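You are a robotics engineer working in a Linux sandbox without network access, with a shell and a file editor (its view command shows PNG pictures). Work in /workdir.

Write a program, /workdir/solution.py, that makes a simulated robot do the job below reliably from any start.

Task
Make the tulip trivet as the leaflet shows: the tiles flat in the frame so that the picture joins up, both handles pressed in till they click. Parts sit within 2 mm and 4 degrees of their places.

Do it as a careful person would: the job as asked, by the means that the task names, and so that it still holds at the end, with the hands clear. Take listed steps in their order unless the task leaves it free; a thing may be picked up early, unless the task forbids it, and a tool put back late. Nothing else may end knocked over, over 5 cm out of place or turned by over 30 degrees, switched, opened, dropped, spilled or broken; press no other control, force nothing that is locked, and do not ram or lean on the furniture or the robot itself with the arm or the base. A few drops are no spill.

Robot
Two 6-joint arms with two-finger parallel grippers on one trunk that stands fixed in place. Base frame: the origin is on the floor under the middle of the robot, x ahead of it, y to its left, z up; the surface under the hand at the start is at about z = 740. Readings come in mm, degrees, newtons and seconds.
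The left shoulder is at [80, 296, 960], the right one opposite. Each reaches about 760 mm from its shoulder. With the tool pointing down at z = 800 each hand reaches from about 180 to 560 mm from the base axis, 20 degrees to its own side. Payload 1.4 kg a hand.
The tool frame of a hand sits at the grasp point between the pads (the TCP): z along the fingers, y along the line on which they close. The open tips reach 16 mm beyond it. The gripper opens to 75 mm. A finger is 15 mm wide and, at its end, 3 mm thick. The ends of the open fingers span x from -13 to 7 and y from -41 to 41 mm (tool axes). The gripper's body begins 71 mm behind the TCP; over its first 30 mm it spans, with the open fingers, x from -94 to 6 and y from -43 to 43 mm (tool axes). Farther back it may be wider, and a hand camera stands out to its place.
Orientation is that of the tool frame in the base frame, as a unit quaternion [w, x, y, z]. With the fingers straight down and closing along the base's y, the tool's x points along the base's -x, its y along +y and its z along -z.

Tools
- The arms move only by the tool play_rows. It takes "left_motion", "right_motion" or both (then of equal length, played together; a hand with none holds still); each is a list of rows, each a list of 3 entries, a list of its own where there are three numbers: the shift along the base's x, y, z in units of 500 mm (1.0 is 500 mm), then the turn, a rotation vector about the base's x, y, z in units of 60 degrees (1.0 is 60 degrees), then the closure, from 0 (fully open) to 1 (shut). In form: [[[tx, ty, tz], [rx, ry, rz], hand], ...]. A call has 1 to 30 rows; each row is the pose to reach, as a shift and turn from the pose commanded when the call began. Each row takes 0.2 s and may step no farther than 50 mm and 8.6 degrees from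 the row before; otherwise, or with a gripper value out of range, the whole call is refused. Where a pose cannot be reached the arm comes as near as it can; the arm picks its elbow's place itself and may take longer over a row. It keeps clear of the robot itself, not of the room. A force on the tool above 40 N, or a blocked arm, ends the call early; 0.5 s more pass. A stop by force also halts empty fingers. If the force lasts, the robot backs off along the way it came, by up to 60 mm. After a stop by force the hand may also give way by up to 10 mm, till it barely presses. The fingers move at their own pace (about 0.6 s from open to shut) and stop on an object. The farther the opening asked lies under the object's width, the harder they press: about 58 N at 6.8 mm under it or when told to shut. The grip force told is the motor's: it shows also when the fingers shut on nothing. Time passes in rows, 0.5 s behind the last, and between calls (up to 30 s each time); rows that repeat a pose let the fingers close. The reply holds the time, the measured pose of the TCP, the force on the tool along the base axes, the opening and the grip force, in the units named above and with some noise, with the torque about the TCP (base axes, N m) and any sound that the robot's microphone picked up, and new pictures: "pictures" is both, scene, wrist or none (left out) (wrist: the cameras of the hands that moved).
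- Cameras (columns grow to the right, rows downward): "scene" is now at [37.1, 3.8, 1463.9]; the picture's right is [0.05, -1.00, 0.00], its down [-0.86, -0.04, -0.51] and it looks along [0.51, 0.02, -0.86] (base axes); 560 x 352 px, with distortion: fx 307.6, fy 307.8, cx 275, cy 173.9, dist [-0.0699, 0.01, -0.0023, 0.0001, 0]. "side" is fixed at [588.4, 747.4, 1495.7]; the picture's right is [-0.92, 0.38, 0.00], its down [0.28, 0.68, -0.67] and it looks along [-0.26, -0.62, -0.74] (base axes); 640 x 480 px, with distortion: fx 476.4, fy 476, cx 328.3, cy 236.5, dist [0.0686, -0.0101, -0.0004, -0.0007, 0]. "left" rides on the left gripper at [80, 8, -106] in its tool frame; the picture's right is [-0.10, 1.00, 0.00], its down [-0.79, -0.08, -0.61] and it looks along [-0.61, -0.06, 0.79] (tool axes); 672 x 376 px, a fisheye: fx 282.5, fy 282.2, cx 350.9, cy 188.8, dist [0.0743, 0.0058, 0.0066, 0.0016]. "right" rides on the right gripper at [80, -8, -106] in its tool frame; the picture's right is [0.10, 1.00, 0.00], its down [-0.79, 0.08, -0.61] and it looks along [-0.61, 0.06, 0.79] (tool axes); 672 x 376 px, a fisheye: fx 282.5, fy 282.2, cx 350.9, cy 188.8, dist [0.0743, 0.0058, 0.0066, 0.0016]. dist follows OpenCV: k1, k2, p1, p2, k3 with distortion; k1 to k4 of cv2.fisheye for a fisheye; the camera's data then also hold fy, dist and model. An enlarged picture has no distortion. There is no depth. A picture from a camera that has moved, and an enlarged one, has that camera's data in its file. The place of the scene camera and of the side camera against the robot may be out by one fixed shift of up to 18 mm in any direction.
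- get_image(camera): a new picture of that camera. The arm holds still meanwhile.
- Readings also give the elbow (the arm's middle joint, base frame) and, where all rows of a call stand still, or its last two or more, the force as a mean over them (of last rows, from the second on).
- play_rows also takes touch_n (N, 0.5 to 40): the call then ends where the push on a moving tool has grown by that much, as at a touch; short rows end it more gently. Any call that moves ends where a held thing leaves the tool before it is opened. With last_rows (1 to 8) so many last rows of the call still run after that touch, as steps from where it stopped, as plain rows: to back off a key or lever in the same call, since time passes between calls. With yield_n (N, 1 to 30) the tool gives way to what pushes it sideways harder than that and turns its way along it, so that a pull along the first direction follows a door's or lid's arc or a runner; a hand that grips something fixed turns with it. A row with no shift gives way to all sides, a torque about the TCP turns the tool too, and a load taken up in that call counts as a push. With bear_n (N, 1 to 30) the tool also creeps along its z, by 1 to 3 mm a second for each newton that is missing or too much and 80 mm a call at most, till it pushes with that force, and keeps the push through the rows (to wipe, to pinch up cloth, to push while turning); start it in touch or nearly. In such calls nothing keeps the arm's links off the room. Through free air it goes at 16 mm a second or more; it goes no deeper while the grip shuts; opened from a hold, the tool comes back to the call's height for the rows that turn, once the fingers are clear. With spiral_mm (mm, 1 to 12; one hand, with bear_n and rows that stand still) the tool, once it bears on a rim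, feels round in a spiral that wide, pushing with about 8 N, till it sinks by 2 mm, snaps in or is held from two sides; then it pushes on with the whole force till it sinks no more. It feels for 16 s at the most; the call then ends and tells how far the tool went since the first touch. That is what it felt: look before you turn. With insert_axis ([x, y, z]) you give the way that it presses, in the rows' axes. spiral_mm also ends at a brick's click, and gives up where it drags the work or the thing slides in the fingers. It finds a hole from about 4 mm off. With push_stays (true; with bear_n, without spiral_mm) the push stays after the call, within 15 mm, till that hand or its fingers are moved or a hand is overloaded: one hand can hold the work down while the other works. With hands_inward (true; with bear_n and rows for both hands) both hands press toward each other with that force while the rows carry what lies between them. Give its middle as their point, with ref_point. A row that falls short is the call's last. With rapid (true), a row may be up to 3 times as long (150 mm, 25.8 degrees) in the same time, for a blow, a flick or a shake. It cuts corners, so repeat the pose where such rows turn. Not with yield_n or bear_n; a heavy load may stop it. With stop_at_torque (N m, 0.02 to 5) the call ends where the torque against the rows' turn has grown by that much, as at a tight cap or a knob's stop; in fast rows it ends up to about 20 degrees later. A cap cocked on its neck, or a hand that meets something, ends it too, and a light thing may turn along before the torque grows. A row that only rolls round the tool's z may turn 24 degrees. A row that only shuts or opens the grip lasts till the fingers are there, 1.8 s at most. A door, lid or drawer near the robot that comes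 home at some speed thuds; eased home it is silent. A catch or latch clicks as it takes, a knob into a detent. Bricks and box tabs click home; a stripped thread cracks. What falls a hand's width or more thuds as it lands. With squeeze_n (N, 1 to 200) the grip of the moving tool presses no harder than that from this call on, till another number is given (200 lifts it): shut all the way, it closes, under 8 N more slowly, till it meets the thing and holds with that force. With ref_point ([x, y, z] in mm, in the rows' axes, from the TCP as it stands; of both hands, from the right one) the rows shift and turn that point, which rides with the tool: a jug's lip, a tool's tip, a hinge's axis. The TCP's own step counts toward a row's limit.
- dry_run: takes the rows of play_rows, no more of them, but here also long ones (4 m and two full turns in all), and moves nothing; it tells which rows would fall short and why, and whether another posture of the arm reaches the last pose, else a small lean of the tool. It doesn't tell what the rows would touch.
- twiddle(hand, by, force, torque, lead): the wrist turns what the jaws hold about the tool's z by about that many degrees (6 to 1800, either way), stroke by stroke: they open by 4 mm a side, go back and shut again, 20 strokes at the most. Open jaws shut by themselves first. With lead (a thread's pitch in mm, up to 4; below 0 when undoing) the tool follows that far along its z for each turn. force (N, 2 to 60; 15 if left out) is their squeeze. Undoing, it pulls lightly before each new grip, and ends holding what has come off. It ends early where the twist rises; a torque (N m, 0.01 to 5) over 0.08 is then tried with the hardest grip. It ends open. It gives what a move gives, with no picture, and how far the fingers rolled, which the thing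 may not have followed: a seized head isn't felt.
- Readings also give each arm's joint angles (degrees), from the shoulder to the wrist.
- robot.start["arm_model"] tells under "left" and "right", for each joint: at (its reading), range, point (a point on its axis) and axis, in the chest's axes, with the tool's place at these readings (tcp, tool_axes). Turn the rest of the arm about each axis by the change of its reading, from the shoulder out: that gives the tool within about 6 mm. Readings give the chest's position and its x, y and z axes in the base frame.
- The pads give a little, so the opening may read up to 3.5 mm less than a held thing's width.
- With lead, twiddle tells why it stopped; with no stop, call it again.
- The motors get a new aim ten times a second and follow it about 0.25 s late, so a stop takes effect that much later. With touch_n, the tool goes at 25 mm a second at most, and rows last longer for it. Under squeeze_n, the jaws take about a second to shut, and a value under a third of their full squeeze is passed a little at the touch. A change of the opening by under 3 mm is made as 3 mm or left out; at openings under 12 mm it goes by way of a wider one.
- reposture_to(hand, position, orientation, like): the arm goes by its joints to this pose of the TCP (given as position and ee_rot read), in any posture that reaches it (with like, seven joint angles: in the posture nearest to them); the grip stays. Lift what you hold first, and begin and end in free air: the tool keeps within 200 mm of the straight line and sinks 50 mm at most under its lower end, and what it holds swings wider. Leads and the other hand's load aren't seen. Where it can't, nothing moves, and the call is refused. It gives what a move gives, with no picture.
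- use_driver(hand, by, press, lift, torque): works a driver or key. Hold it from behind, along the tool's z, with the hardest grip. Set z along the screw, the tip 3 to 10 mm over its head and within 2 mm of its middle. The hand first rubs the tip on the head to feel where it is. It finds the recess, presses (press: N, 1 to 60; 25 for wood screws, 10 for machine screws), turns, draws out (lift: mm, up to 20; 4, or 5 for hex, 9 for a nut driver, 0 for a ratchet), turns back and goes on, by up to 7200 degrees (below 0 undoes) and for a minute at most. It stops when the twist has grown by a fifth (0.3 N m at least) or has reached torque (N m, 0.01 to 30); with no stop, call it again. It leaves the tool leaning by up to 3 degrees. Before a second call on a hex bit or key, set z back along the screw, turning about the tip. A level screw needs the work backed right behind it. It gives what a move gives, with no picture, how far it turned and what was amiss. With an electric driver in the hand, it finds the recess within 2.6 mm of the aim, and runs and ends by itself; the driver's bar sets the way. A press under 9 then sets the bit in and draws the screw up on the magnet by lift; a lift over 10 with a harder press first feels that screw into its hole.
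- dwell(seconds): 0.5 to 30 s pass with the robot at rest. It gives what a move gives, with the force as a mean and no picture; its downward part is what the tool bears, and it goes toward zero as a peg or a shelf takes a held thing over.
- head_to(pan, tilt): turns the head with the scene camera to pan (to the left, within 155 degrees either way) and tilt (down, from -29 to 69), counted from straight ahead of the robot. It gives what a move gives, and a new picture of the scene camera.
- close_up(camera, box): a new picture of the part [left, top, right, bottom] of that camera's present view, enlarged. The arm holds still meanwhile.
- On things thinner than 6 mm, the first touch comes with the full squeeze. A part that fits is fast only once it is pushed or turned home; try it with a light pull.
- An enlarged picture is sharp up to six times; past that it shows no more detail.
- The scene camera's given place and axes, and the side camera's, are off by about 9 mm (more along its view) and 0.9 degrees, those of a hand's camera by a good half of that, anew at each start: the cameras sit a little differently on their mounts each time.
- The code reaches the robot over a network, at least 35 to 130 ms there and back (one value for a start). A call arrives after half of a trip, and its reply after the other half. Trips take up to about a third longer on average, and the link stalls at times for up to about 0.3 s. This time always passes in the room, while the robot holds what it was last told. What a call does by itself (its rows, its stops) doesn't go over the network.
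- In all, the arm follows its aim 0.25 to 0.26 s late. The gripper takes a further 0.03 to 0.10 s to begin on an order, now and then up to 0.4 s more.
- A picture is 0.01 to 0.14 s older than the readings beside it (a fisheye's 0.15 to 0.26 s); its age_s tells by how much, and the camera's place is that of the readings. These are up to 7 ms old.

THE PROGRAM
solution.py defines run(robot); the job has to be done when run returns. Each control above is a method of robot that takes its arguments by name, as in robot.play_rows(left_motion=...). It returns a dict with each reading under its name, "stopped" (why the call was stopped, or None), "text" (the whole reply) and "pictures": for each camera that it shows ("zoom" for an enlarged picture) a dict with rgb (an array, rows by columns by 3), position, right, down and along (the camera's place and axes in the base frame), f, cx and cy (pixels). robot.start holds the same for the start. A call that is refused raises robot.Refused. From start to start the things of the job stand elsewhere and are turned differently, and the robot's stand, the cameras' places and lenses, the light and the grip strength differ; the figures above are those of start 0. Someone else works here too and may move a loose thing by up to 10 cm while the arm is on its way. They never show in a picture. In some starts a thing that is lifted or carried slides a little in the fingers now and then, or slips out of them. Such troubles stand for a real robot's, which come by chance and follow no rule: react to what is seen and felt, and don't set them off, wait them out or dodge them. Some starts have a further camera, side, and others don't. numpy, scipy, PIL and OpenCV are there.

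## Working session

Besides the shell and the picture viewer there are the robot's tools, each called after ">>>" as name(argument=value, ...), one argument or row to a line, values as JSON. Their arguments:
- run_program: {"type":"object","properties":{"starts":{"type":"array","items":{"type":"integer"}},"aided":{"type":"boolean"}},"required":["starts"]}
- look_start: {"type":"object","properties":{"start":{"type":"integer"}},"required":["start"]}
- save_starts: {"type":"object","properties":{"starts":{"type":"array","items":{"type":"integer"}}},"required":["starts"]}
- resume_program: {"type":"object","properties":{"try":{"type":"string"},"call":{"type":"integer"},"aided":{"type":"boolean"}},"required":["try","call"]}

Start 0 reads:
clock: 0.0
left_position: [309.2, 245.8, 1020.9]
left_ee_rot: [0.002, 0.002, 1.0, -0.003]
left_ft_force: [0.7, 0.2, -0.3]
left_wrist_torque: [-0.01, 0.03, -0.03]
left_finger_gap: 75.0
left_grip_force: 0.0
left_joint angles: [10.3, 6.0, 0.0, 88.9, 84.8, 89.6, 10.1]
left_elbow: [107.1, 290.9, 1223.1]
right_position: [294.9, -408.1, 967.1]
right_ee_rot: [-0.008, 0.004, 1.0, -0.002]
right_ft_force: [1.0, 0.6, -0.5]
right_wrist_torque: [0.02, 0.02, 0.03]
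right_finger_gap: 75.0
right_grip_force: 0.1
right_joint angles: [-21.0, 6.7, 0.0, 100.6, 73.5, 90.4, -20.6]
right_elbow: [106.8, -318.1, 1222.0]
chest position: [-0.0, -0.0, 959.9]
chest axes: [[1.0, 0.0, 0.0], [0.0, 1.0, 0.0], [0.0, 0.0, 1.0]]
head pan, tilt: [2.7, 59.3]
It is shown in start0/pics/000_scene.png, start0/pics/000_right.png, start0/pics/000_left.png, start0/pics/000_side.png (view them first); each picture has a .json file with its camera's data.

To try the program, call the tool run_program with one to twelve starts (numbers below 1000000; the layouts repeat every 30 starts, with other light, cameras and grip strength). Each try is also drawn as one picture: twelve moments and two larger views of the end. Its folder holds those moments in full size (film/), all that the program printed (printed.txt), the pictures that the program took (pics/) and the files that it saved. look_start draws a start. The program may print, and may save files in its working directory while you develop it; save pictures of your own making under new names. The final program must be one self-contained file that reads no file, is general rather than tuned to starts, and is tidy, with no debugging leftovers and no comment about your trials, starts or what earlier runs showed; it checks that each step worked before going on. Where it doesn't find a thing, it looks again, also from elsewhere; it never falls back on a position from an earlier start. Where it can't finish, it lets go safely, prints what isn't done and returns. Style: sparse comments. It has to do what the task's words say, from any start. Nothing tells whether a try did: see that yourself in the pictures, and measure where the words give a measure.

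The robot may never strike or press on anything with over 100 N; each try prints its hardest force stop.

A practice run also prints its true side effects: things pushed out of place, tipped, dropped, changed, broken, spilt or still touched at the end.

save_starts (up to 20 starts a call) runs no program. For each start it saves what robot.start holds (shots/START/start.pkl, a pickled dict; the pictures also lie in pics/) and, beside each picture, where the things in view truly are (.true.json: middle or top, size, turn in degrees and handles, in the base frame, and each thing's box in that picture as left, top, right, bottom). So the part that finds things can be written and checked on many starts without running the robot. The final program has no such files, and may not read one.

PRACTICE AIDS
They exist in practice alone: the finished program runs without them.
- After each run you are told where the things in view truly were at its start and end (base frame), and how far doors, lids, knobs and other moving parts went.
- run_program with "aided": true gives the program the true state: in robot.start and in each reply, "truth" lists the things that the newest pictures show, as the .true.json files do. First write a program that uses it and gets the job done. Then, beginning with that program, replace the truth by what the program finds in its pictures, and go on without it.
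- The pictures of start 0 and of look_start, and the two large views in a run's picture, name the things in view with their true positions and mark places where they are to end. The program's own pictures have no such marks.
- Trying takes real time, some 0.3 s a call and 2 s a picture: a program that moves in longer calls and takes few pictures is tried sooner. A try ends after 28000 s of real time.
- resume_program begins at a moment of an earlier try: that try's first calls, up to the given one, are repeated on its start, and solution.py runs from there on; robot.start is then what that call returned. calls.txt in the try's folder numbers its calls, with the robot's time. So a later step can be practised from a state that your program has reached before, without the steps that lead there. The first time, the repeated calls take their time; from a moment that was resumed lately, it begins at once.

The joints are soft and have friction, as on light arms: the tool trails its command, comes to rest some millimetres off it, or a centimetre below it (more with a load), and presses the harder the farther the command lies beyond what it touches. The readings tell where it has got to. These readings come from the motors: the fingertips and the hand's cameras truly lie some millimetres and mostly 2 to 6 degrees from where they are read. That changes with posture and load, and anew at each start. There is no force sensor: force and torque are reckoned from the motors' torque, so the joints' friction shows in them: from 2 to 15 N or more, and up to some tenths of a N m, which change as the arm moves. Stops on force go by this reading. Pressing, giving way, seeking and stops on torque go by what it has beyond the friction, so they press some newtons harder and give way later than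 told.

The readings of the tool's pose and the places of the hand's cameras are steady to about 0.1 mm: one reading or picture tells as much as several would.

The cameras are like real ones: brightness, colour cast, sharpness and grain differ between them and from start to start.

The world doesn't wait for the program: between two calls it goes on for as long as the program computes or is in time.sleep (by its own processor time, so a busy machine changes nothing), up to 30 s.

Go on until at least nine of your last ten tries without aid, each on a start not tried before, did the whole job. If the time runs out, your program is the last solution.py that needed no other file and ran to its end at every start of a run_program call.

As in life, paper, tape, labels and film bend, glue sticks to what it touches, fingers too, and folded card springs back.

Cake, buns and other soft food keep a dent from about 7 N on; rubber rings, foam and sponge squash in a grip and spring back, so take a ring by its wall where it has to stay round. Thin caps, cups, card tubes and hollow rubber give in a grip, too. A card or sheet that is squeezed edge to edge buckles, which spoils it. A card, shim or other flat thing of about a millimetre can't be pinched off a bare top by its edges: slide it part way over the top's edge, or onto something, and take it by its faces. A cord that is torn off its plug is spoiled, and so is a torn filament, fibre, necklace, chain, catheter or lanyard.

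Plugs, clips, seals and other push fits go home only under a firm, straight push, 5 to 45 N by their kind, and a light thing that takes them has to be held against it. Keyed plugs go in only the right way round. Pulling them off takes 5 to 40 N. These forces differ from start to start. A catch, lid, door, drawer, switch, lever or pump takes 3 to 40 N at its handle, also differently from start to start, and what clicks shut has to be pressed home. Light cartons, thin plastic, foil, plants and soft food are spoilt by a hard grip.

```bash
cd /workdir; ls -laR . | head -50; cat start0/pics/*.json; nproc; free -g; python3 -c "import cv2, numpy, scipy; print(cv2.__version__, numpy.__version__, scipy.__version__)"; python3 --version; pip list 2>/dev/null
```

```text
.:
total 16
drwxr-xr-x  4 agent agent 4096 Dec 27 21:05 .
drwxr-xr-x 22 root  root  4096 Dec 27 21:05 ..
drwxr-xr-x  2 agent agent 4096 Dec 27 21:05 pics
drwxr-xr-x  3 agent agent 4096 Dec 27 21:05 start0

./pics:
total 8
drwxr-xr-x 2 agent agent 4096 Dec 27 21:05 .
drwxr-xr-x 4 agent agent 4096 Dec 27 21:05 ..

./start0:
total 12
drwxr-xr-x 3 agent agent 4096 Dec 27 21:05 .
drwxr-xr-x 4 agent agent 4096 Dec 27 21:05 ..
drwxr-xr-x 2 agent agent 4096 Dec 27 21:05 pics

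./start0/pics:
total 1344
drwxr-xr-x 2 agent agent   4096 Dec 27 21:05 .
drwxr-xr-x 3 agent agent   4096 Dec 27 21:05 ..
-rw-r--r-- 1 agent agent    273 Jan  1  1970 000_left.json
-rw-r--r-- 1 agent agent 292075 Jan  1  1970 000_left.png
-rw-r--r-- 1 agent agent    273 Jan  1  1970 000_right.json
-rw-r--r-- 1 agent agent 333149 Jan  1  1970 000_right.png
-rw-r--r-- 1 agent agent    268 Jan  1  1970 000_scene.json
-rw-r--r-- 1 agent agent 306261 Jan  1  1970 000_scene.png
-rw-r--r-- 1 agent agent    275 Jan  1  1970 000_side.json
-rw-r--r-- 1 agent agent 410324 Jan  1  1970 000_side.png
{"position": [228.7, 254.7, 1127.4], "right": [0.0985, 0.9951, -0.0076], "down": [0.7852, -0.0731, 0.6151], "along": [0.6114, -0.0666, -0.7885], "f": 282.5, "cx": 350.9, "cy": 188.8, "fy": 282.2, "dist": [0.0743, 0.0058, 0.0066, 0.0016], "model": "fisheye", "age_s": 0.204}{"position": [216.6, -415.3, 1074.2], "right": [-0.0906, 0.9959, -0.0016], "down": [0.7968, 0.0734, 0.5997], "along": [0.5974, 0.0532, -0.8002], "f": 282.5, "cx": 350.9, "cy": 188.8, "fy": 282.2, "dist": [0.0743, 0.0058, 0.0066, 0.0016], "model": "fisheye", "age_s": 0.194}{"position": [37.1, 3.8, 1463.9], "right": [0.0464, -0.9989, 0.0], "down": [-0.8589, -0.0399, -0.5105], "along": [0.51, 0.0237, -0.8599], "f": 307.6, "cx": 275.0, "cy": 173.9, "fy": 307.8, "dist": [-0.0699, 0.01, -0.0023, 0.0001, 0], "model": "radial", "age_s": 0.028}{"position": [588.4, 747.4, 1495.7], "right": [-0.9238, 0.3828, 0.0], "down": [0.2837, 0.6848, -0.6712], "along": [-0.2569, -0.6201, -0.7413], "f": 476.4, "cx": 328.3, "cy": 236.5, "fy": 476.0, "dist": [0.0686, -0.0101, -0.0004, -0.0007, 0], "model": "radial", "age_s": 0.07}2
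               total        used        free      shared  buff/cache   available
Mem:               3           0           3           0           0           3
Swap:              0           0           0
4.12.0 2.3.5 1.16.1
Python 3.13.15
```

View /workdir/start0/pics/000_scene.png

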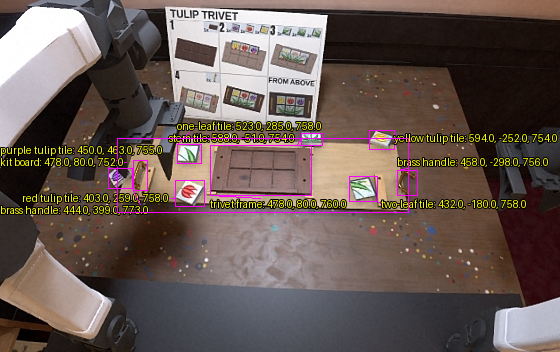

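View /workdir/start0/pics/000_right.png

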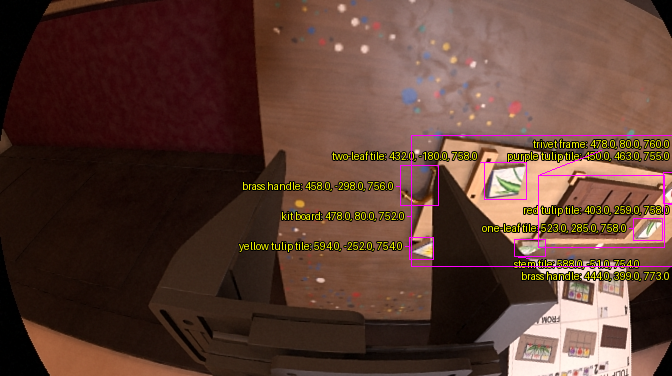

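View /workdir/start0/pics/000_left.png

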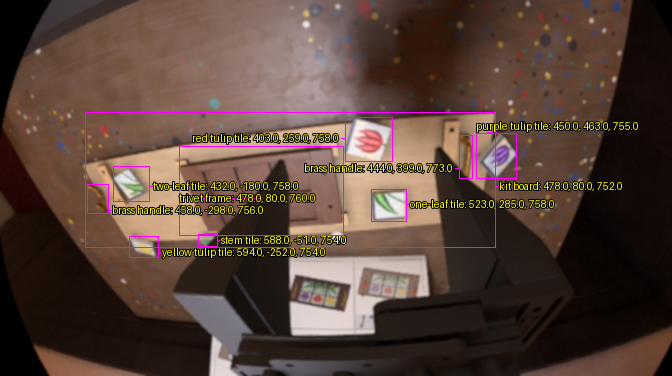

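View /workdir/start0/pics/000_side.png

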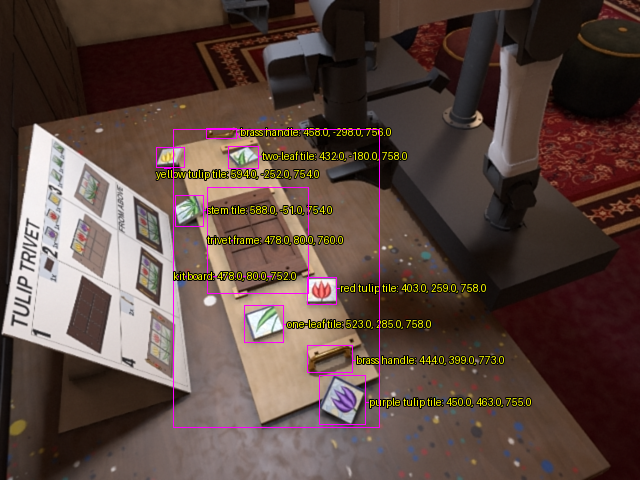

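>>> save_starts(
  starts=[0,1,2,3,4,5,6,7,8,9,10,11,12,13,14,15,16,17,18,19],
)

```text
shots/0: start.pkl, pics/000_scene.true.json, pics/000_right.true.json, pics/000_left.true.json, pics/000_side.true.json
shots/1: start.pkl, pics/000_scene.true.json, pics/000_right.true.json, pics/000_left.true.json, pics/000_side.true.json
shots/2: start.pkl, pics/000_scene.true.json, pics/000_right.true.json, pics/000_left.true.json, pics/000_side.true.json
shots/3: start.pkl, pics/000_scene.true.json, pics/000_right.true.json, pics/000_left.true.json, pics/000_side.true.json
shots/4: start.pkl, pics/000_scene.true.json, pics/000_right.true.json, pics/000_left.true.json, pics/000_side.true.json
shots/5: start.pkl, pics/000_scene.true.json, pics/000_right.true.json, pics/000_left.true.json, pics/000_side.true.json
shots/6: start.pkl, pics/000_scene.true.json, pics/000_right.true.json, pics/000_left.true.json, pics/000_side.true.json
shots/7: start.pkl, pics/000_scene.true.json, pics/000_right.true.json, pics/000_left.true.json, pics/000_side.true.json
shots/8: start.pkl, pics/000_scene.true.json, pics/000_right.true.json, pics/000_left.true.json, pics/000_side.true.json
shots/9: start.pkl, pics/000_scene.true.json, pics/000_right.true.json, pics/000_left.true.json, pics/000_side.true.json
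shots/10: start.pkl, pics/000_scene.true.json, pics/000_right.true.json, pics/000_left.true.json, pics/000_side.true.json
shots/11: start.pkl, pics/000_scene.true.json, pics/000_right.true.json, pics/000_left.true.json, pics/000_side.true.json
shots/12: start.pkl, pics/000_scene.true.json, pics/000_right.true.json, pics/000_left.true.json, pics/000_side.true.json
shots/13: start.pkl, pics/000_scene.true.json, pics/000_right.true.json, pics/000_left.true.json, pics/000_side.true.json
shots/14: start.pkl, pics/000_scene.true.json, pics/000_right.true.json, pics/000_left.true.json, pics/000_side.true.json
shots/15: start.pkl, pics/000_scene.true.json, pics/000_right.true.json, pics/000_left.true.json, pics/000_side.true.json
shots/16: start.pkl, pics/000_scene.true.json, pics/000_right.true.json, pics/000_left.true.json, pics/000_side.true.json
shots/17: start.pkl, pics/000_scene.true.json, pics/000_right.true.json, pics/000_left.true.json, pics/000_side.true.json
shots/18: start.pkl, pics/000_scene.true.json, pics/000_right.true.json, pics/000_left.true.json, pics/000_side.true.json
shots/19: start.pkl, pics/000_scene.true.json, pics/000_right.true.json, pics/000_left.true.json, pics/000_side.true.json
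```

```bash
cd /workdir; cat > solution.py <<'EOF'
import numpy as np, pickle
def run(robot):
    s = robot.start
    for k,v in s.items():
        if k not in ('pictures',): print(k, ':', v)
    for k,v in s['pictures'].items():
        print(k, {a:(b if a!='rgb' else b.shape) for a,b in v.items()})
    print([m for m in dir(robot) if not m.startswith('_')])
    r = robot.close_up(camera='scene', box=[160,0,335,120])
    print(r['text'])
    print({a:(b if a!='rgb' else b.shape) for a,b in r['pictures']['zoom'].items()})
    for box in ([165,10,250,68],[240,10,325,68],[165,62,250,120],[245,62,330,120],[200,130,325,210],[100,130,210,210],[325,125,435,215]):
        r = robot.close_up(camera='scene', box=box)
    for box in ([300,330,390,400],[190,110,280,180],[200,180,330,300]):
        r = robot.close_up(camera='side', box=box)
EOF
```

```text
(no output)
```

>>> run_program(
  starts=[0],
  aided=true,
)

```text
start 0: the program ran to its end; ended at 1 s after 11 calls; force stops 0; side effects: none; picture: runs/002_start0/film.png
truly, at the start (base frame, mm): yellow tulip tile middle [594.0, -252.0, 754.0], turned 151.0 degrees; red tulip tile middle [403.0, 259.0, 758.0], turned 159.0 degrees; purple tulip tile middle [450.0, 463.0, 755.0], turned -138.0 degrees; two-leaf tile middle [432.0, -180.0, 758.0], turned 104.0 degrees; stem tile middle [588.0, -51.0, 754.0], turned -90.0 degrees; one-leaf tile middle [523.0, 285.0, 758.0], turned 0.0 degrees; brass handle middle [444.0, 399.0, 773.0], turned 89.0 degrees; brass handle middle [458.0, -298.0, 756.0], turned -79.0 degrees; trivet frame middle [478.0, 80.0, 760.0], turned -90.0 degrees; kit board middle [478.0, 80.0, 752.0], turned -90.0 degrees
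truly, at the end (base frame, mm): yellow tulip tile middle [594.0, -252.0, 754.0], turned 151.0 degrees; red tulip tile middle [403.0, 259.0, 758.0], turned 159.0 degrees; purple tulip tile middle [450.0, 463.0, 755.0], turned -138.0 degrees; two-leaf tile middle [432.0, -180.0, 758.0], turned 104.0 degrees; stem tile middle [588.0, -51.0, 754.0], turned -90.0 degrees; one-leaf tile middle [523.0, 285.0, 758.0], turned 0.0 degrees; brass handle middle [444.0, 399.0, 773.0], turned 89.0 degrees; brass handle middle [458.0, -298.0, 756.0], turned -79.0 degrees; trivet frame middle [478.0, 80.0, 760.0], turned -90.0 degrees; kit board middle [478.0, 80.0, 752.0], turned -90.0 degrees
-1.0, 0.0027, -0.0032], [0.0027, 1.0, -0.0075], [0.0032, -0.0075, -1.0]]}, 'right': {'at': [-21.03, 6.66, 0.0, 100.6, 73.49, 90.44, -20.55], 'range': [[-148.0, 173.0], [-88.0, 118.0], [0.0, 0.0], [2.0, 175.0], [-88.0, 88.0], [2.0, 178.0], [-118.0, 118.0]], 'point': [[60.0, -300.0, -40.9], [78.7, -307.2, 0.0], [78.7, -307.2, 0.0], [107.2, -318.1, 262.2], [342.2, -408.5, 246.8], [378.2, -422.3, 172.3], [340.8, -408.2, 137.5]], 'axis': [[0.0, 0.0, 1.0], [0.3588, 0.9334, 0.0], [0.0, 0.0, 0.0], [0.3588, 0.9334, 0.0], [0.3588, 0.9334, 0.0], [-0.9333, 0.3588, 0.013], [-0.0149, -0.0025, -0.9999]], 'slides': [False, False, False, False, False, False, False], 'tcp': [294.9, -408.2, 7.2], 'tool_axes': [[-0.9999, 0.0082, 0.0149], [0.0082, 1.0, -0.0026], [-0.0149, -0.0025, -0.9999]]}}
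scene {'position': array([  37.1,    3.8, 1463.9]), 'right': array([ 0.0464, -0.9989,  0.    ]), 'down': array([-0.8589, -0.0399, -0.5105]), 'along': array([ 0.51  ,  0.0237, -0.8599]), 'f': 307.6, 'cx': 275.0, 'cy': 173.9, 'fy': 307.8, 'dist': array([-0.0699,  0.01  , -0.0023,  0.0001,  0.    ]), 'model': 'radial', 'age_s': 0.028, 'rgb': (352, 560, 3)}
right {'position': array([ 216.6, -415.3, 1074.2]), 'right': array([-0.0906,  0.9959, -0.0016]), 'down': array([0.7968, 0.0734, 0.5997]), 'along': array([ 0.5974,  0.0532, -0.8002]), 'f': 282.5, 'cx': 350.9, 'cy': 188.8, 'fy': 282.2, 'dist': array([0.0743, 0.0058, 0.0066, 0.0016]), 'model': 'fisheye', 'age_s': 0.194, 'rgb': (376, 672, 3)}
left {'position': array([ 228.7,  254.7, 1127.4]), 'right': array([ 0.0985,  0.9951, -0.0076]), 'down': array([ 0.7852, -0.0731,  0.6151]), 'along': array([ 0.6114, -0.0666, -0.7885]), 'f': 282.5, 'cx': 350.9, 'cy': 188.8, 'fy': 282.2, 'dist': array([0.0743, 0.0058, 0.0066, 0.0016]), 'model': 'fisheye', 'age_s': 0.204, 'rgb': (376, 672, 3)}
side {'position': array([ 588.4,  747.4, 1495.7]), 'right': array([-0.9238,  0.3828,  0.    ]), 'down': array([ 0.2837,  0.6848, -0.6712]), 'along': array([-0.2569, -0.6201, -0.7413]), 'f': 476.4, 'cx': 328.3, 'cy': 236.5, 'fy': 476.0, 'dist': array([ 0.0686, -0.0101, -0.0004, -0.0007,  0.    ]), 'model': 'radial', 'age_s': 0.07, 'rgb': (480, 640, 3)}
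['Refused', 'start']
2.81 times; it has an f, cx and cy of its own
{'position': array([  37.1,    3.8, 1463.9]), 'right': array([ 0.0464, -0.9989,  0.    ]), 'down': array([-0.8589, -0.0399, -0.5105]), 'along': array([ 0.51  ,  0.0237, -0.8599]), 'f': 863.5, 'cx': 360.2, 'cy': 501.4, 'age_s': 0.027, 'rgb': (350, 560, 3)}
```

```bash
cd /workdir; ls -R runs shots/0; cat runs/002_start0/printed.txt | cut -c1-2500 | head -40; cat shots/0/pics/000_scene.true.json
```

```text
runs:
002_start0

runs/002_start0:
calls.txt
film
film.png
pics
printed.txt
solution.py

runs/002_start0/film:
00_0s.png
01_0s.png
02_0s.png
03_0s.png
04_0s.png
05_0s.png
06_1s.png
07_1s.png
08_1s.png
09_1s.png
10_1s.png
11_1s.png

runs/002_start0/pics:
000_left.json
000_left.png
000_right.json
000_right.png
000_scene.json
000_scene.png
000_side.json
000_side.png
001_zoom.json
001_zoom.png
002_zoom.json
002_zoom.png
003_zoom.json
003_zoom.png
004_zoom.json
004_zoom.png
005_zoom.json
005_zoom.png
006_zoom.json
006_zoom.png
007_zoom.json
007_zoom.png
008_zoom.json
008_zoom.png
009_zoom.json
009_zoom.png
010_zoom.json
010_zoom.png
011_zoom.json
011_zoom.png

shots/0:
pics
start.pkl

shots/0/pics:
000_left.json
000_left.png
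000_left.true.json
000_right.json
000_right.png
000_right.true.json
000_scene.json
000_scene.png
000_scene.true.json
000_side.json
000_side.png
000_side.true.json
stopped : None
text : clock: 0.0
left_position: [309.2, 245.8, 1020.9]
left_ee_rot: [0.002, 0.002, 1.0, -0.003]
left_ft_force: [0.7, 0.2, -0.3]
left_wrist_torque: [-0.01, 0.03, -0.03]
left_finger_gap: 75.0
left_grip_force: 0.0
left_joint angles: [10.3, 6.0, 0.0, 88.9, 84.8, 89.6, 10.1]
left_elbow: [107.1, 290.9, 1223.1]
right_position: [294.9, -408.1, 967.1]
right_ee_rot: [-0.008, 0.004, 1.0, -0.002]
right_ft_force: [1.0, 0.6, -0.5]
right_wrist_torque: [0.02, 0.02, 0.03]
right_finger_gap: 75.0
right_grip_force: 0.1
right_joint angles: [-21.0, 6.7, 0.0, 100.6, 73.5, 90.4, -20.6]
right_elbow: [106.8, -318.1, 1222.0]
chest position: [-0.0, -0.0, 959.9]
chest axes: [[1.0, 0.0, 0.0], [0.0, 1.0, 0.0], [0.0, 0.0, 1.0]]
head pan, tilt: [2.7, 59.3]
clock : 0.0
left_position : [309.2, 245.8, 1020.9]
left_ee_rot : [0.002, 0.002, 1.0, -0.003]
left_ft_force : [0.7, 0.2, -0.3]
left_wrist_torque : [-0.01, 0.03, -0.03]
left_finger_gap : 75.0
left_grip_force : 0.0
left_joint angles : [10.3, 6.0, 0.0, 88.9, 84.8, 89.6, 10.1]
left_elbow : [107.1, 290.9, 1223.1]
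right_position : [294.9, -408.1, 967.1]
right_ee_rot : [-0.008, 0.004, 1.0, -0.002]
right_ft_force : [1.0, 0.6, -0.5]
right_wrist_torque : [0.02, 0.02, 0.03]
right_finger_gap : 75.0
right_grip_force : 0.1
right_joint angles : [-21.0, 6.7, 0.0, 100.6, 73.5, 90.4, -20.6]
right_elbow : [106.8, -318.1, 1222.0]
chest position : [-0.0, -0.0, 959.9]
chest axes : [[1.0, 0.0, 0.0], [0.0, 1.0, 0.0], [0.0, 0.0, 1.0]]
{"time_s": 0.0, "things": [{"name": "yellow tulip tile", "centre": [594.0, -252.0, 754.0], "size": [54.0, 54.0, 10.0], "yaw": 151.0, "tilt": 15, "foot_top_z": [740.0, 768.0], "box": [369, 130, 394, 149]}, {"name": "red tulip tile", "centre": [403.0, 259.0, 758.0], "size": [54.0, 54.0, 10.0], "yaw": 159.0, "tilt": 0, "foot_top_z": [753.0, 763.0], "box": [175, 180, 204, 206]}, {"name": "purple tulip tile", "centre": [450.0, 463.0, 755.0], "size": [54.0, 54.0, 10.0], "yaw": -138.0, "tilt": 16, "foot_top_z": [740.0, 770.0], "box": [108, 168, 132, 188]}, {"name": "two-leaf tile", "centre": [432.0, -180.0, 758.0], "size": [54.0, 54.0, 10.0], "yaw": 104.0, "tilt": 0, "foot_top_z": [753.0, 763.0], "box": [349, 176, 377, 201]}, {"name": "stem tile", "centre": [588.0, -51.0, 754.0], "size": [54.0, 54.0, 10.0], "yaw": -90.0, "tilt": 22, "foot_top_z": [740.0, 769.0], "box": [301, 133, 322, 145]}, {"name": "one-leaf tile", "centre": [523.0, 285.0, 758.0], "size": [54.0, 54.0, 10.0], "yaw": 0.0, "tilt": 0, "foot_top_z": [753.0, 763.0], "box": [177, 144, 201, 163]}, {"name": "brass handle", "centre": [444.0, 399.0, 773.0], "size": [14.0, 78.0, 41.0], "yaw": 89.0, "tilt": 0, "foot_top_z": [753.0, 794.0], "box": [133, 160, 147, 190]}, {"name": "brass handle", "centre": [458.0, -298.0, 756.0], "size": [14.0, 78.0, 41.0], "yaw": -79.0, "tilt": 76, "foot_top_z": [737.0, 775.0], "box": [397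, 170, 417, 195]}, {"name": "trivet frame", "centre": [478.0, 80.0, 760.0], "size": [254.0, 138.0, 14.0], "yaw": -90.0, "tilt": 0, "foot_top_z": [753.0, 767.0], "box": [210, 145, 311, 195]}, {"name": "kit board", "centre": [478.0, 80.0, 752.0], "size": [740.0, 200.0, 25.0], "yaw": -90.0, "tilt": 0, "foot_top_z": [740.0, 765.0], "box": [117, 138, 408, 212]}]}
```

```bash
cd /workdir; cat > mont.py <<'EOF'
import sys, cv2, numpy as np
def mont(files, out, cols=2, scale=1.0, label=True):
    ims=[cv2.imread(f) if isinstance(f,str) else f for f in files]
    if scale!=1: ims=[cv2.resize(i,None,fx=scale,fy=scale,interpolation=cv2.INTER_CUBIC if scale>1 else cv2.INTER_AREA) for i in ims]
    h=max(i.shape[0] for i in ims); w=max(i.shape[1] for i in ims)
    rows=(len(ims)+cols-1)//cols
    M=np.zeros((rows*h,cols*w,3),np.uint8)
    for k,i in enumerate(ims):
        r,c=divmod(k,cols); M[r*h:r*h+i.shape[0],c*w:c*w+i.shape[1]]=i
        if label and isinstance(files[k],str):
            cv2.putText(M,files[k][-34:],(c*w+3,r*h+12),0,0.4,(0,255,255),1)
    cv2.imwrite(out,M)
if __name__=='__main__':
    mont(sys.argv[4:],sys.argv[1],int(sys.argv[2]),float(sys.argv[3]))
EOF
mkdir -p v; python3 mont.py v/a.png 2 1.4 runs/002_start0/pics/00[2-5]_zoom.png;  python3 mont.py v/b.png 3 1 runs/002_start0/pics/00[6-9]_zoom.png runs/002_start0/pics/01[01]_zoom.png
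```

```text
(no output)
```

View /workdir/v/a.png

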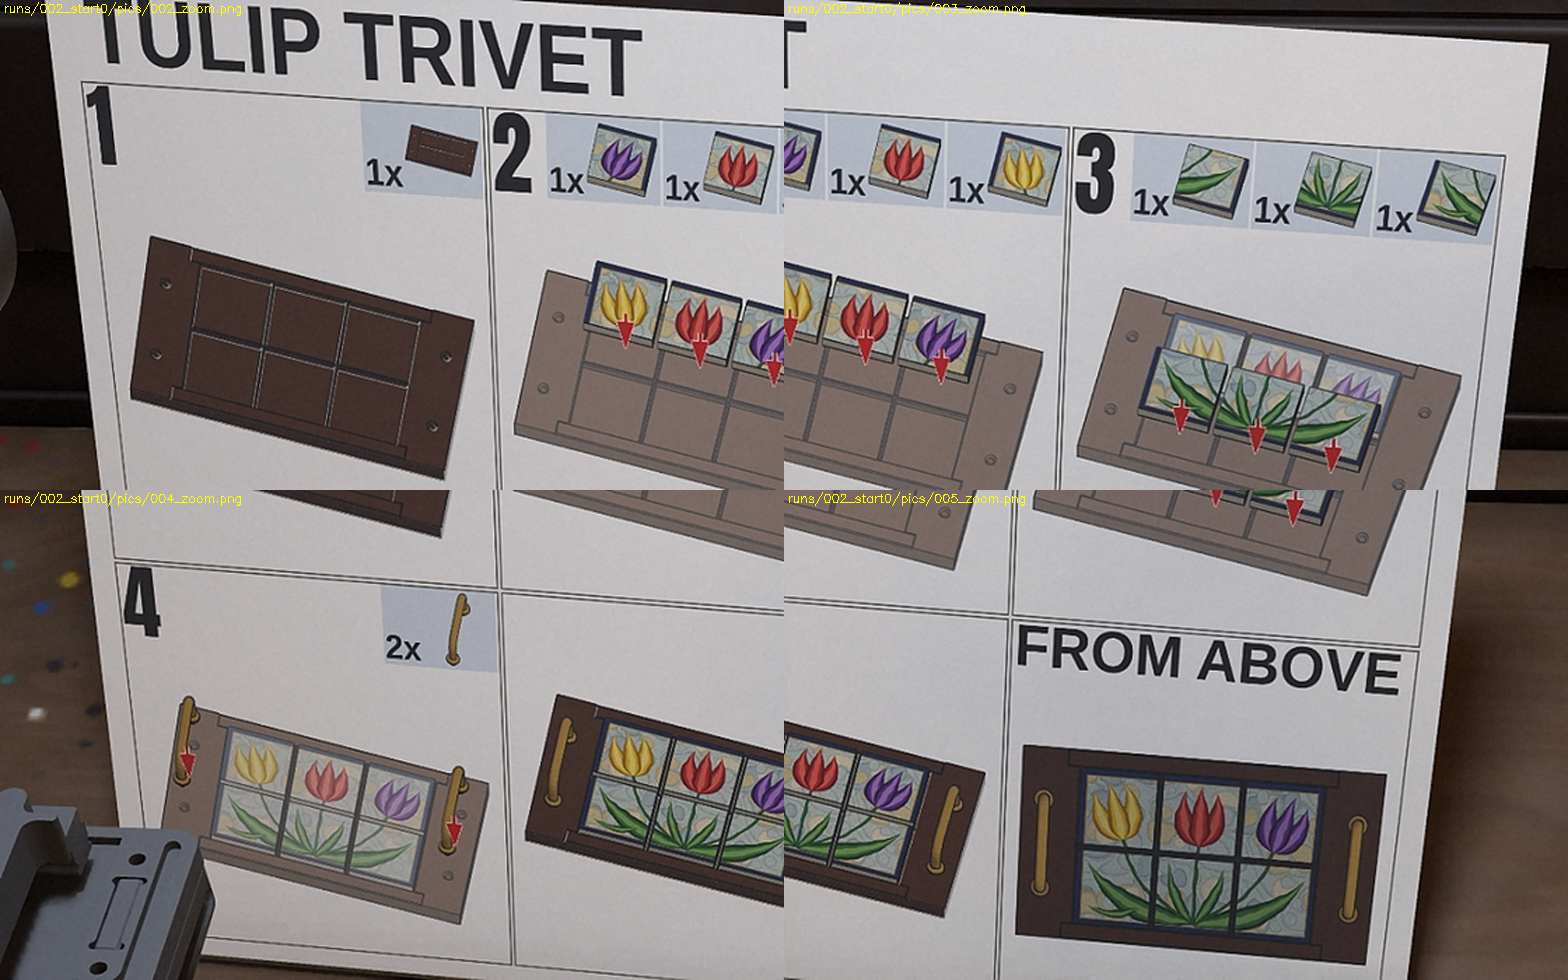

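View /workdir/v/b.png

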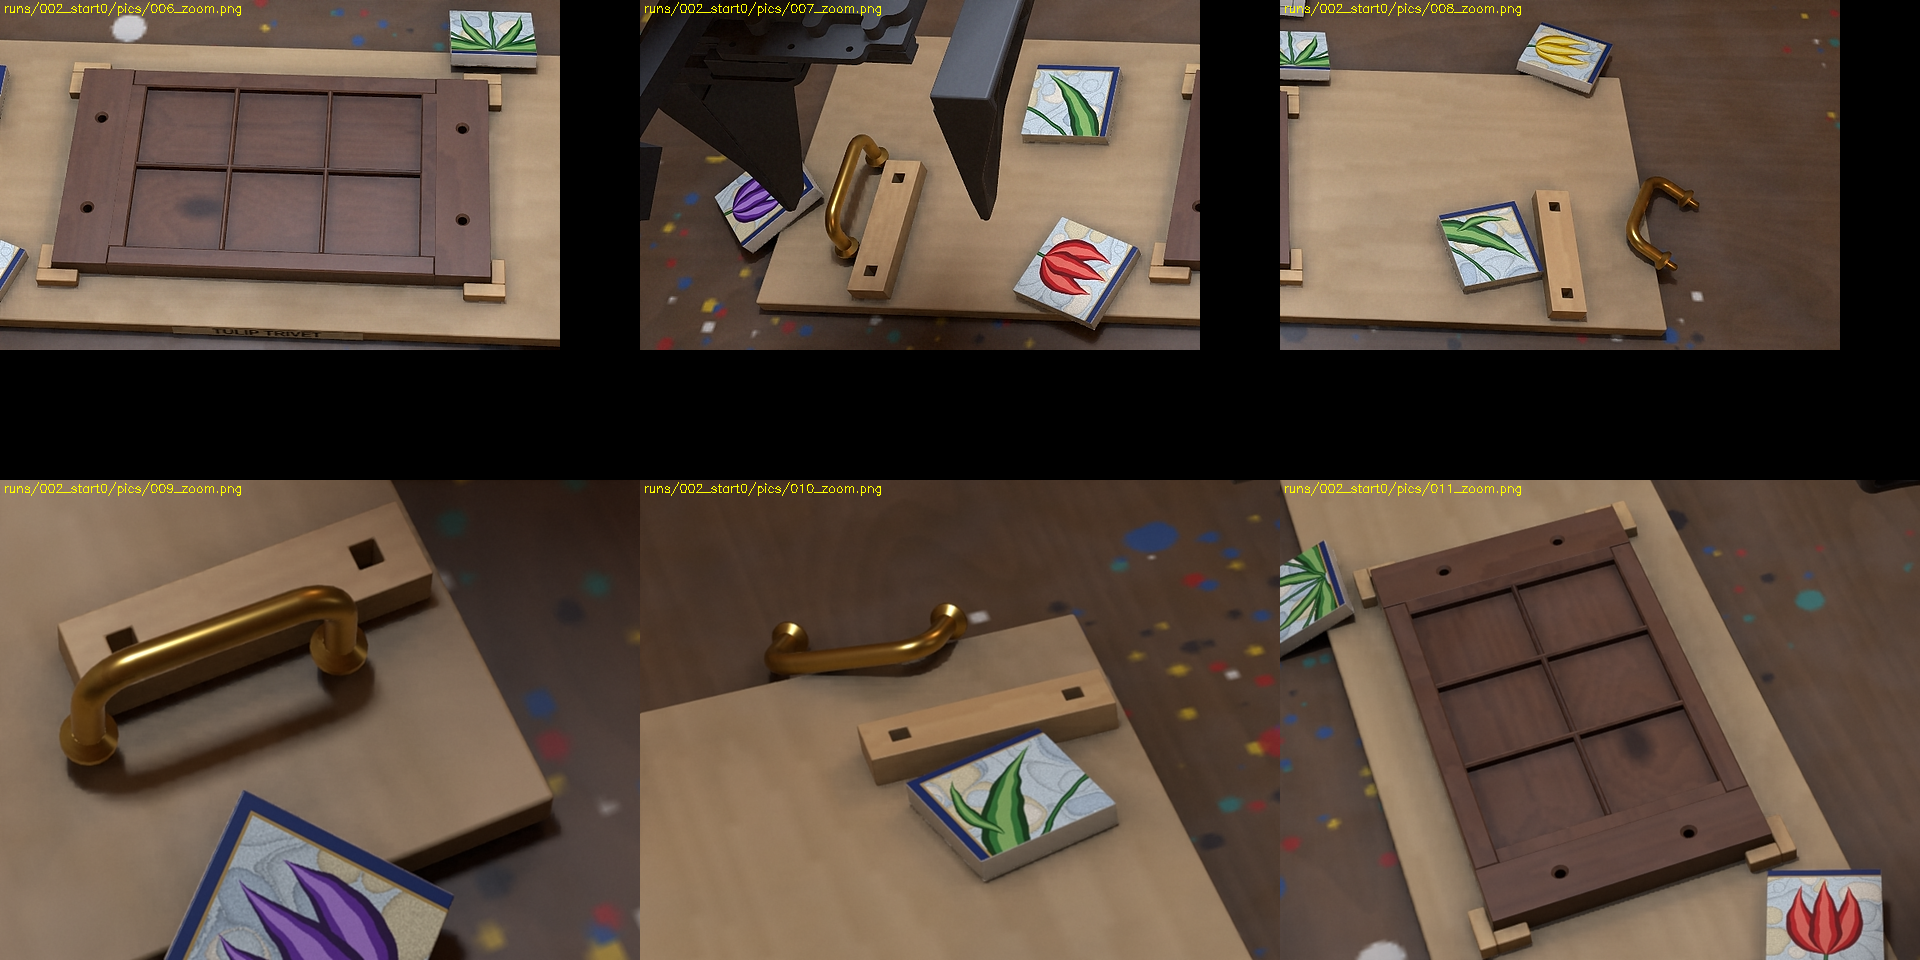

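>>> save_starts(
  starts=[30,31,32,33,34,35,36,37,38,39,40,41,42,43,44,45,46,47,48,49],
)

```text
shots/30: start.pkl, pics/000_scene.true.json, pics/000_right.true.json, pics/000_left.true.json, pics/000_side.true.json
shots/31: start.pkl, pics/000_scene.true.json, pics/000_right.true.json, pics/000_left.true.json, pics/000_side.true.json
shots/32: start.pkl, pics/000_scene.true.json, pics/000_right.true.json, pics/000_left.true.json, pics/000_side.true.json
shots/33: start.pkl, pics/000_scene.true.json, pics/000_right.true.json, pics/000_left.true.json, pics/000_side.true.json
shots/34: start.pkl, pics/000_scene.true.json, pics/000_right.true.json, pics/000_left.true.json, pics/000_side.true.json
shots/35: start.pkl, pics/000_scene.true.json, pics/000_right.true.json, pics/000_left.true.json, pics/000_side.true.json
shots/36: start.pkl, pics/000_scene.true.json, pics/000_right.true.json, pics/000_left.true.json, pics/000_side.true.json
shots/37: start.pkl, pics/000_scene.true.json, pics/000_right.true.json, pics/000_left.true.json, pics/000_side.true.json
shots/38: start.pkl, pics/000_scene.true.json, pics/000_right.true.json, pics/000_left.true.json, pics/000_side.true.json
shots/39: start.pkl, pics/000_scene.true.json, pics/000_right.true.json, pics/000_left.true.json, pics/000_side.true.json
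shots/40: start.pkl, pics/000_scene.true.json, pics/000_right.true.json, pics/000_left.true.json, pics/000_side.true.json
shots/41: start.pkl, pics/000_scene.true.json, pics/000_right.true.json, pics/000_left.true.json, pics/000_side.true.json
shots/42: start.pkl, pics/000_scene.true.json, pics/000_right.true.json, pics/000_left.true.json, pics/000_side.true.json
shots/43: start.pkl, pics/000_scene.true.json, pics/000_right.true.json, pics/000_left.true.json, pics/000_side.true.json
shots/44: start.pkl, pics/000_scene.true.json, pics/000_right.true.json, pics/000_left.true.json, pics/000_side.true.json
shots/45: start.pkl, pics/000_scene.true.json, pics/000_right.true.json, pics/000_left.true.json, pics/000_side.true.json
shots/46: start.pkl, pics/000_scene.true.json, pics/000_right.true.json, pics/000_left.true.json, pics/000_side.true.json
shots/47: start.pkl, pics/000_scene.true.json, pics/000_right.true.json, pics/000_left.true.json, pics/000_side.true.json
shots/48: start.pkl, pics/000_scene.true.json, pics/000_right.true.json, pics/000_left.true.json, pics/000_side.true.json
shots/49: start.pkl, pics/000_scene.true.json, pics/000_right.true.json, pics/000_left.true.json, pics/000_side.true.json
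```

```bash
cd /workdir; cat > tab.py <<'EOF'
import json,glob,pickle,sys
for s in map(int,sys.argv[1:]):
    T={}
    for f in glob.glob(f'shots/{s}/pics/*.true.json'):
        for t in json.load(open(f))['things']:
            T[(t['name'],tuple(t['centre']))]=t
    st=pickle.load(open(f'shots/{s}/start.pkl','rb'))
    print('---',s,list(st['pictures']),st['left_position'],st['right_position'],st.get('head pan, tilt'),st['chest position'])
    for k in sorted(T):
        t=T[k]
        if 'tile' in k[0] or 'handle' in k[0]: print('  %-18s'%k[0],[int(c) for c in t['centre']],t['yaw'],t['tilt'],t['foot_top_z'])
        else: print('  %-18s'%k[0],[int(c) for c in t['centre']],t['yaw'],t['tilt'],t['foot_top_z'],t['size'])
EOF
python3 tab.py 0 1 2 3 4 5 6 7 8 9 30 31; python3 mont.py v/a.png 4 0.85 shots/{0..19}/pics/000_scene.png
```

```text
--- 0 ['scene', 'right', 'left', 'side'] [309.2, 245.8, 1020.9] [294.9, -408.1, 967.1] [2.7, 59.3] [-0.0, -0.0, 959.9]
  brass handle       [444, 399, 773] 89.0 0 [753.0, 794.0]
  brass handle       [458, -298, 756] -79.0 76 [737.0, 775.0]
  kit board          [478, 80, 752] -90.0 0 [740.0, 765.0] [740.0, 200.0, 25.0]
  one-leaf tile      [523, 285, 758] 0.0 0 [753.0, 763.0]
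  purple tulip tile  [450, 463, 755] -138.0 16 [740.0, 770.0]
  red tulip tile     [403, 259, 758] 159.0 0 [753.0, 763.0]
  stem tile          [588, -51, 754] -90.0 22 [740.0, 769.0]
  trivet frame       [478, 80, 760] -90.0 0 [753.0, 767.0] [254.0, 138.0, 14.0]
  two-leaf tile      [432, -180, 758] 104.0 0 [753.0, 763.0]
  yellow tulip tile  [594, -252, 754] 151.0 15 [740.0, 768.0]
--- 1 ['scene', 'right', 'left', 'side'] [305.1, 131.1, 1002.9] [268.8, -454.7, 967.2] [10.2, 49.7] [-0.1, -0.0, 960.0]
  brass handle       [431, 333, 759] 43.0 96 [749.0, 768.0]
  brass handle       [576, -380, 754] -7.0 86 [738.0, 770.0]
  kit board          [478, -20, 752] -90.0 0 [740.0, 765.0] [740.0, 200.0, 25.0]
  one-leaf tile      [542, 194, 758] 125.0 0 [753.0, 763.0]
  purple tulip tile  [526, 313, 758] 54.0 0 [753.0, 763.0]
  red tulip tile     [365, 158, 754] 113.0 16 [740.0, 769.0]
  stem tile          [523, -230, 758] 180.0 0 [753.0, 763.0]
  trivet frame       [478, -20, 760] -90.0 0 [753.0, 767.0] [254.0, 138.0, 14.0]
  two-leaf tile      [416, -215, 758] -49.0 0 [753.0, 763.0]
  yellow tulip tile  [590, -303, 754] -80.0 18 [740.0, 769.0]
--- 2 ['scene', 'right', 'left', 'side'] [264.7, 462.8, 1003.1] [264.3, -464.0, 966.1] [5.5, 53.5] [0.1, -0.1, 959.9]
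  brass handle       [411, 320, 759] -124.0 97 [750.0, 768.0]
  brass handle       [475, -330, 759] 3.0 97 [750.0, 768.0]
  one-leaf tile      [513, 158, 758] -25.0 0 [753.0, 763.0]
  purple tulip tile  [554, 282, 758] -115.0 0 [753.0, 763.0]
  red tulip tile     [424, 173, 758] 149.0 0 [753.0, 763.0]
  stem tile          [548, -248, 758] 4.0 0 [753.0, 763.0]
  two-leaf tile      [475, -239, 758] 82.0 0 [753.0, 763.0]
  yellow tulip tile  [575, -340, 758] -63.0 0 [753.0, 763.0]
--- 3 ['scene', 'right', 'left', 'side'] [319.1, 106.4, 969.0] [334.6, -206.1, 969.8] [-18.0, 59.4] [0.1, -0.1, 960.0]
  brass handle       [419, 258, 753] 88.0 125 [736.0, 771.0]
  brass handle       [440, -470, 758] -175.0 92 [749.0, 768.0]
  kit board          [478, -120, 752] -90.0 0 [740.0, 765.0] [740.0, 200.0, 25.0]
  one-leaf tile      [523, 85, 758] 0.0 0 [753.0, 763.0]
  purple tulip tile  [585, 194, 756] -124.0 18 [739.0, 772.0]
  red tulip tile     [365, 114, 754] -102.0 18 [740.0, 769.0]
  stem tile          [585, -297, 756] 101.0 21 [739.0, 772.0]
  trivet frame       [478, -120, 760] -90.0 0 [753.0, 767.0] [254.0, 138.0, 14.0]
  two-leaf tile      [553, -503, 755] -128.0 16 [740.0, 770.0]
  yellow tulip tile  [572, -411, 758] 16.0 0 [753.0, 763.0]
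--- 4 ['scene', 'right', 'left', 'side'] [338.7, 204.8, 968.9] [313.7, -111.9, 969.4] [9.3, 60.1] [-0.0, -0.2, 960.0]
  brass handle       [415, -270, 759] 10.0 97 [750.0, 768.0]
  brass handle       [495, 355, 754] 76.0 98 [734.0, 773.0]
  kit board          [478, -20, 752] -90.0 0 [740.0, 765.0] [740.0, 200.0, 25.0]
  leaflet            [733, 72, 873] -94.0 0 [740.0, 1005.0] [420.0, 193.0, 265.0]
  one-leaf tile      [557, 166, 758] 133.0 0 [753.0, 763.0]
  purple tulip tile  [362, 329, 754] 119.0 15 [740.0, 768.0]
  red tulip tile     [399, 227, 758] 107.0 0 [753.0, 763.0]
  stem tile          [523, -230, 758] 180.0 0 [753.0, 763.0]
  trivet frame       [478, -20, 760] -90.0 0 [753.0, 767.0] [254.0, 138.0, 14.0]
  two-leaf tile      [592, -400, 753] -155.0 19 [740.0, 766.0]
  yellow tulip tile  [547, -307, 758] -34.0 0 [753.0, 763.0]
--- 5 ['scene', 'right', 'left', 'side'] [324.9, 226.7, 968.8] [285.4, -421.6, 965.7] [2.5, 57.4] [-0.0, -0.1, 960.0]
  brass handle       [496, -227, 759] -93.0 97 [750.0, 768.0]
  brass handle       [576, 367, 757] -178.0 90 [750.0, 764.0]
  kit board          [478, 30, 752] -90.0 0 [740.0, 765.0] [740.0, 200.0, 25.0]
  one-leaf tile      [575, 239, 758] -142.0 0 [753.0, 763.0]
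  purple tulip tile  [463, 402, 758] 165.0 24 [739.0, 776.0]
  red tulip tile     [475, 204, 758] -19.0 0 [753.0, 763.0]
  stem tile          [565, -165, 758] -167.0 0 [753.0, 763.0]
  trivet frame       [478, 30, 760] -90.0 0 [753.0, 767.0] [254.0, 138.0, 14.0]
  two-leaf tile      [554, -357, 754] -66.0 15 [740.0, 768.0]
  yellow tulip tile  [411, -175, 758] -11.0 0 [753.0, 763.0]
--- 6 ['scene', 'right', 'left', 'side'] [294.8, 409.1, 991.4] [214.8, -504.7, 994.4] [-20.5, 59.8] [0.2, -0.1, 960.0]
  brass handle       [398, 94, 759] -25.0 96 [750.0, 768.0]
  brass handle       [537, -498, 752] -73.0 103 [733.0, 771.0]
  one-leaf tile      [588, 82, 755] -5.0 21 [740.0, 770.0]
  purple tulip tile  [547, 253, 757] -90.0 29 [739.0, 775.0]
  red tulip tile     [468, 66, 758] -123.0 0 [753.0, 763.0]
  stem tile          [523, -330, 758] -180.0 0 [753.0, 763.0]
  two-leaf tile      [374, -328, 757] -137.0 19 [739.0, 774.0]
  yellow tulip tile  [407, -483, 758] -141.0 0 [753.0, 763.0]
--- 7 ['scene', 'right', 'left', 'side'] [286.8, 419.1, 967.1] [331.3, -276.6, 969.2] [-8.5, 60.3] [-0.1, 0.0, 960.2]
  brass handle       [366, 8, 754] -179.0 77 [737.0, 770.0]
  brass handle       [370, -370, 752] -158.0 99 [734.0, 770.0]
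  kit board          [478, -70, 752] -90.0 0 [740.0, 765.0] [740.0, 200.0, 25.0]
  one-leaf tile      [539, 139, 758] 104.0 0 [753.0, 763.0]
  purple tulip tile  [550, 273, 758] 126.0 0 [753.0, 763.0]
  red tulip tile     [428, 306, 756] 29.0 19 [739.0, 773.0]
  stem tile          [577, -250, 758] 69.0 0 [753.0, 763.0]
  trivet frame       [478, -70, 760] -90.0 0 [753.0, 767.0] [254.0, 138.0, 14.0]
  two-leaf tile      [445, -306, 758] 142.0 0 [753.0, 763.0]
  yellow tulip tile  [470, -432, 758] 74.0 0 [753.0, 763.0]
--- 8 ['scene', 'right', 'left', 'side'] [295.6, 156.9, 969.3] [296.3, -151.7, 969.1] [-2.7, 59.5] [0.1, -0.0, 960.2]
  brass handle       [410, 239, 759] 85.0 97 [750.0, 768.0]
  brass handle       [466, -321, 759] -19.0 97 [750.0, 768.0]
  kit board          [478, -20, 752] -90.0 0 [740.0, 765.0] [740.0, 200.0, 25.0]
  one-leaf tile      [577, 155, 758] 19.0 0 [753.0, 763.0]
  purple tulip tile  [499, 344, 758] -95.0 0 [753.0, 763.0]
  red tulip tile     [362, 156, 753] -80.0 17 [740.0, 767.0]
  stem tile          [519, -197, 758] 33.0 0 [753.0, 763.0]
  trivet frame       [478, -20, 760] -90.0 0 [753.0, 767.0] [254.0, 138.0, 14.0]
  two-leaf tile      [403, -217, 758] -24.0 0 [753.0, 763.0]
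  yellow tulip tile  [554, -395, 756] 3.0 25 [739.0, 773.0]
--- 9 ['scene', 'right', 'left', 'side'] [289.0, 420.4, 965.2] [280.6, -180.3, 1012.7] [-16.8, 65.9] [-0.1, -0.0, 959.9]
  brass handle       [418, -417, 759] 31.0 93 [749.0, 768.0]
  brass handle       [442, 192, 759] -93.0 97 [750.0, 768.0]
  kit board          [478, -70, 752] -90.0 0 [740.0, 765.0] [740.0, 200.0, 25.0]
  one-leaf tile      [537, 141, 758] -10.0 0 [753.0, 763.0]
  purple tulip tile  [408, 109, 758] 68.0 0 [753.0, 763.0]
  red tulip tile     [413, 283, 758] -4.0 0 [753.0, 763.0]
  stem tile          [540, -295, 758] 171.0 0 [753.0, 763.0]
  trivet frame       [478, -70, 760] -90.0 0 [753.0, 767.0] [254.0, 138.0, 14.0]
  two-leaf tile      [391, -284, 758] -149.0 0 [753.0, 763.0]
  yellow tulip tile  [532, -400, 758] -124.0 0 [753.0, 763.0]
--- 30 ['scene', 'right', 'left', 'side'] [310.9, 243.2, 1012.1] [295.1, -408.2, 994.3] [2.8, 57.2] [-0.1, -0.2, 960.0]
  brass handle       [444, 399, 773] 89.0 0 [753.0, 794.0]
  brass handle       [458, -298, 756] -79.0 76 [737.0, 775.0]
  kit board          [478, 80, 752] -90.0 0 [740.0, 765.0] [740.0, 200.0, 25.0]
  one-leaf tile      [523, 285, 758] 0.0 0 [753.0, 763.0]
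  purple tulip tile  [450, 463, 755] -138.0 16 [740.0, 770.0]
  red tulip tile     [403, 259, 758] 159.0 0 [753.0, 763.0]
  stem tile          [588, -51, 754] -90.0 22 [740.0, 769.0]
  trivet frame       [478, 80, 760] -90.0 0 [753.0, 767.0] [254.0, 138.0, 14.0]
  two-leaf tile      [432, -180, 758] 104.0 0 [753.0, 763.0]
  yellow tulip tile  [594, -252, 754] 151.0 15 [740.0, 768.0]
--- 31 ['scene', 'right', 'left', 'side'] [304.8, 131.0, 970.6] [297.8, -148.2, 1009.4] [3.8, 59.3] [0.1, -0.1, 960.0]
  brass handle       [431, 333, 759] 43.0 96 [749.0, 768.0]
  brass handle       [576, -380, 754] -7.0 86 [738.0, 770.0]
  kit board          [478, -20, 752] -90.0 0 [740.0, 765.0] [740.0, 200.0, 25.0]
  one-leaf tile      [542, 194, 758] 125.0 0 [753.0, 763.0]
  purple tulip tile  [526, 313, 758] 54.0 0 [753.0, 763.0]
  red tulip tile     [365, 158, 754] 113.0 16 [740.0, 769.0]
  stem tile          [523, -230, 758] 180.0 0 [753.0, 763.0]
  trivet frame       [478, -20, 760] -90.0 0 [753.0, 767.0] [254.0, 138.0, 14.0]
  two-leaf tile      [416, -215, 758] -49.0 0 [753.0, 763.0]
  yellow tulip tile  [590, -303, 754] -80.0 18 [740.0, 769.0]
```

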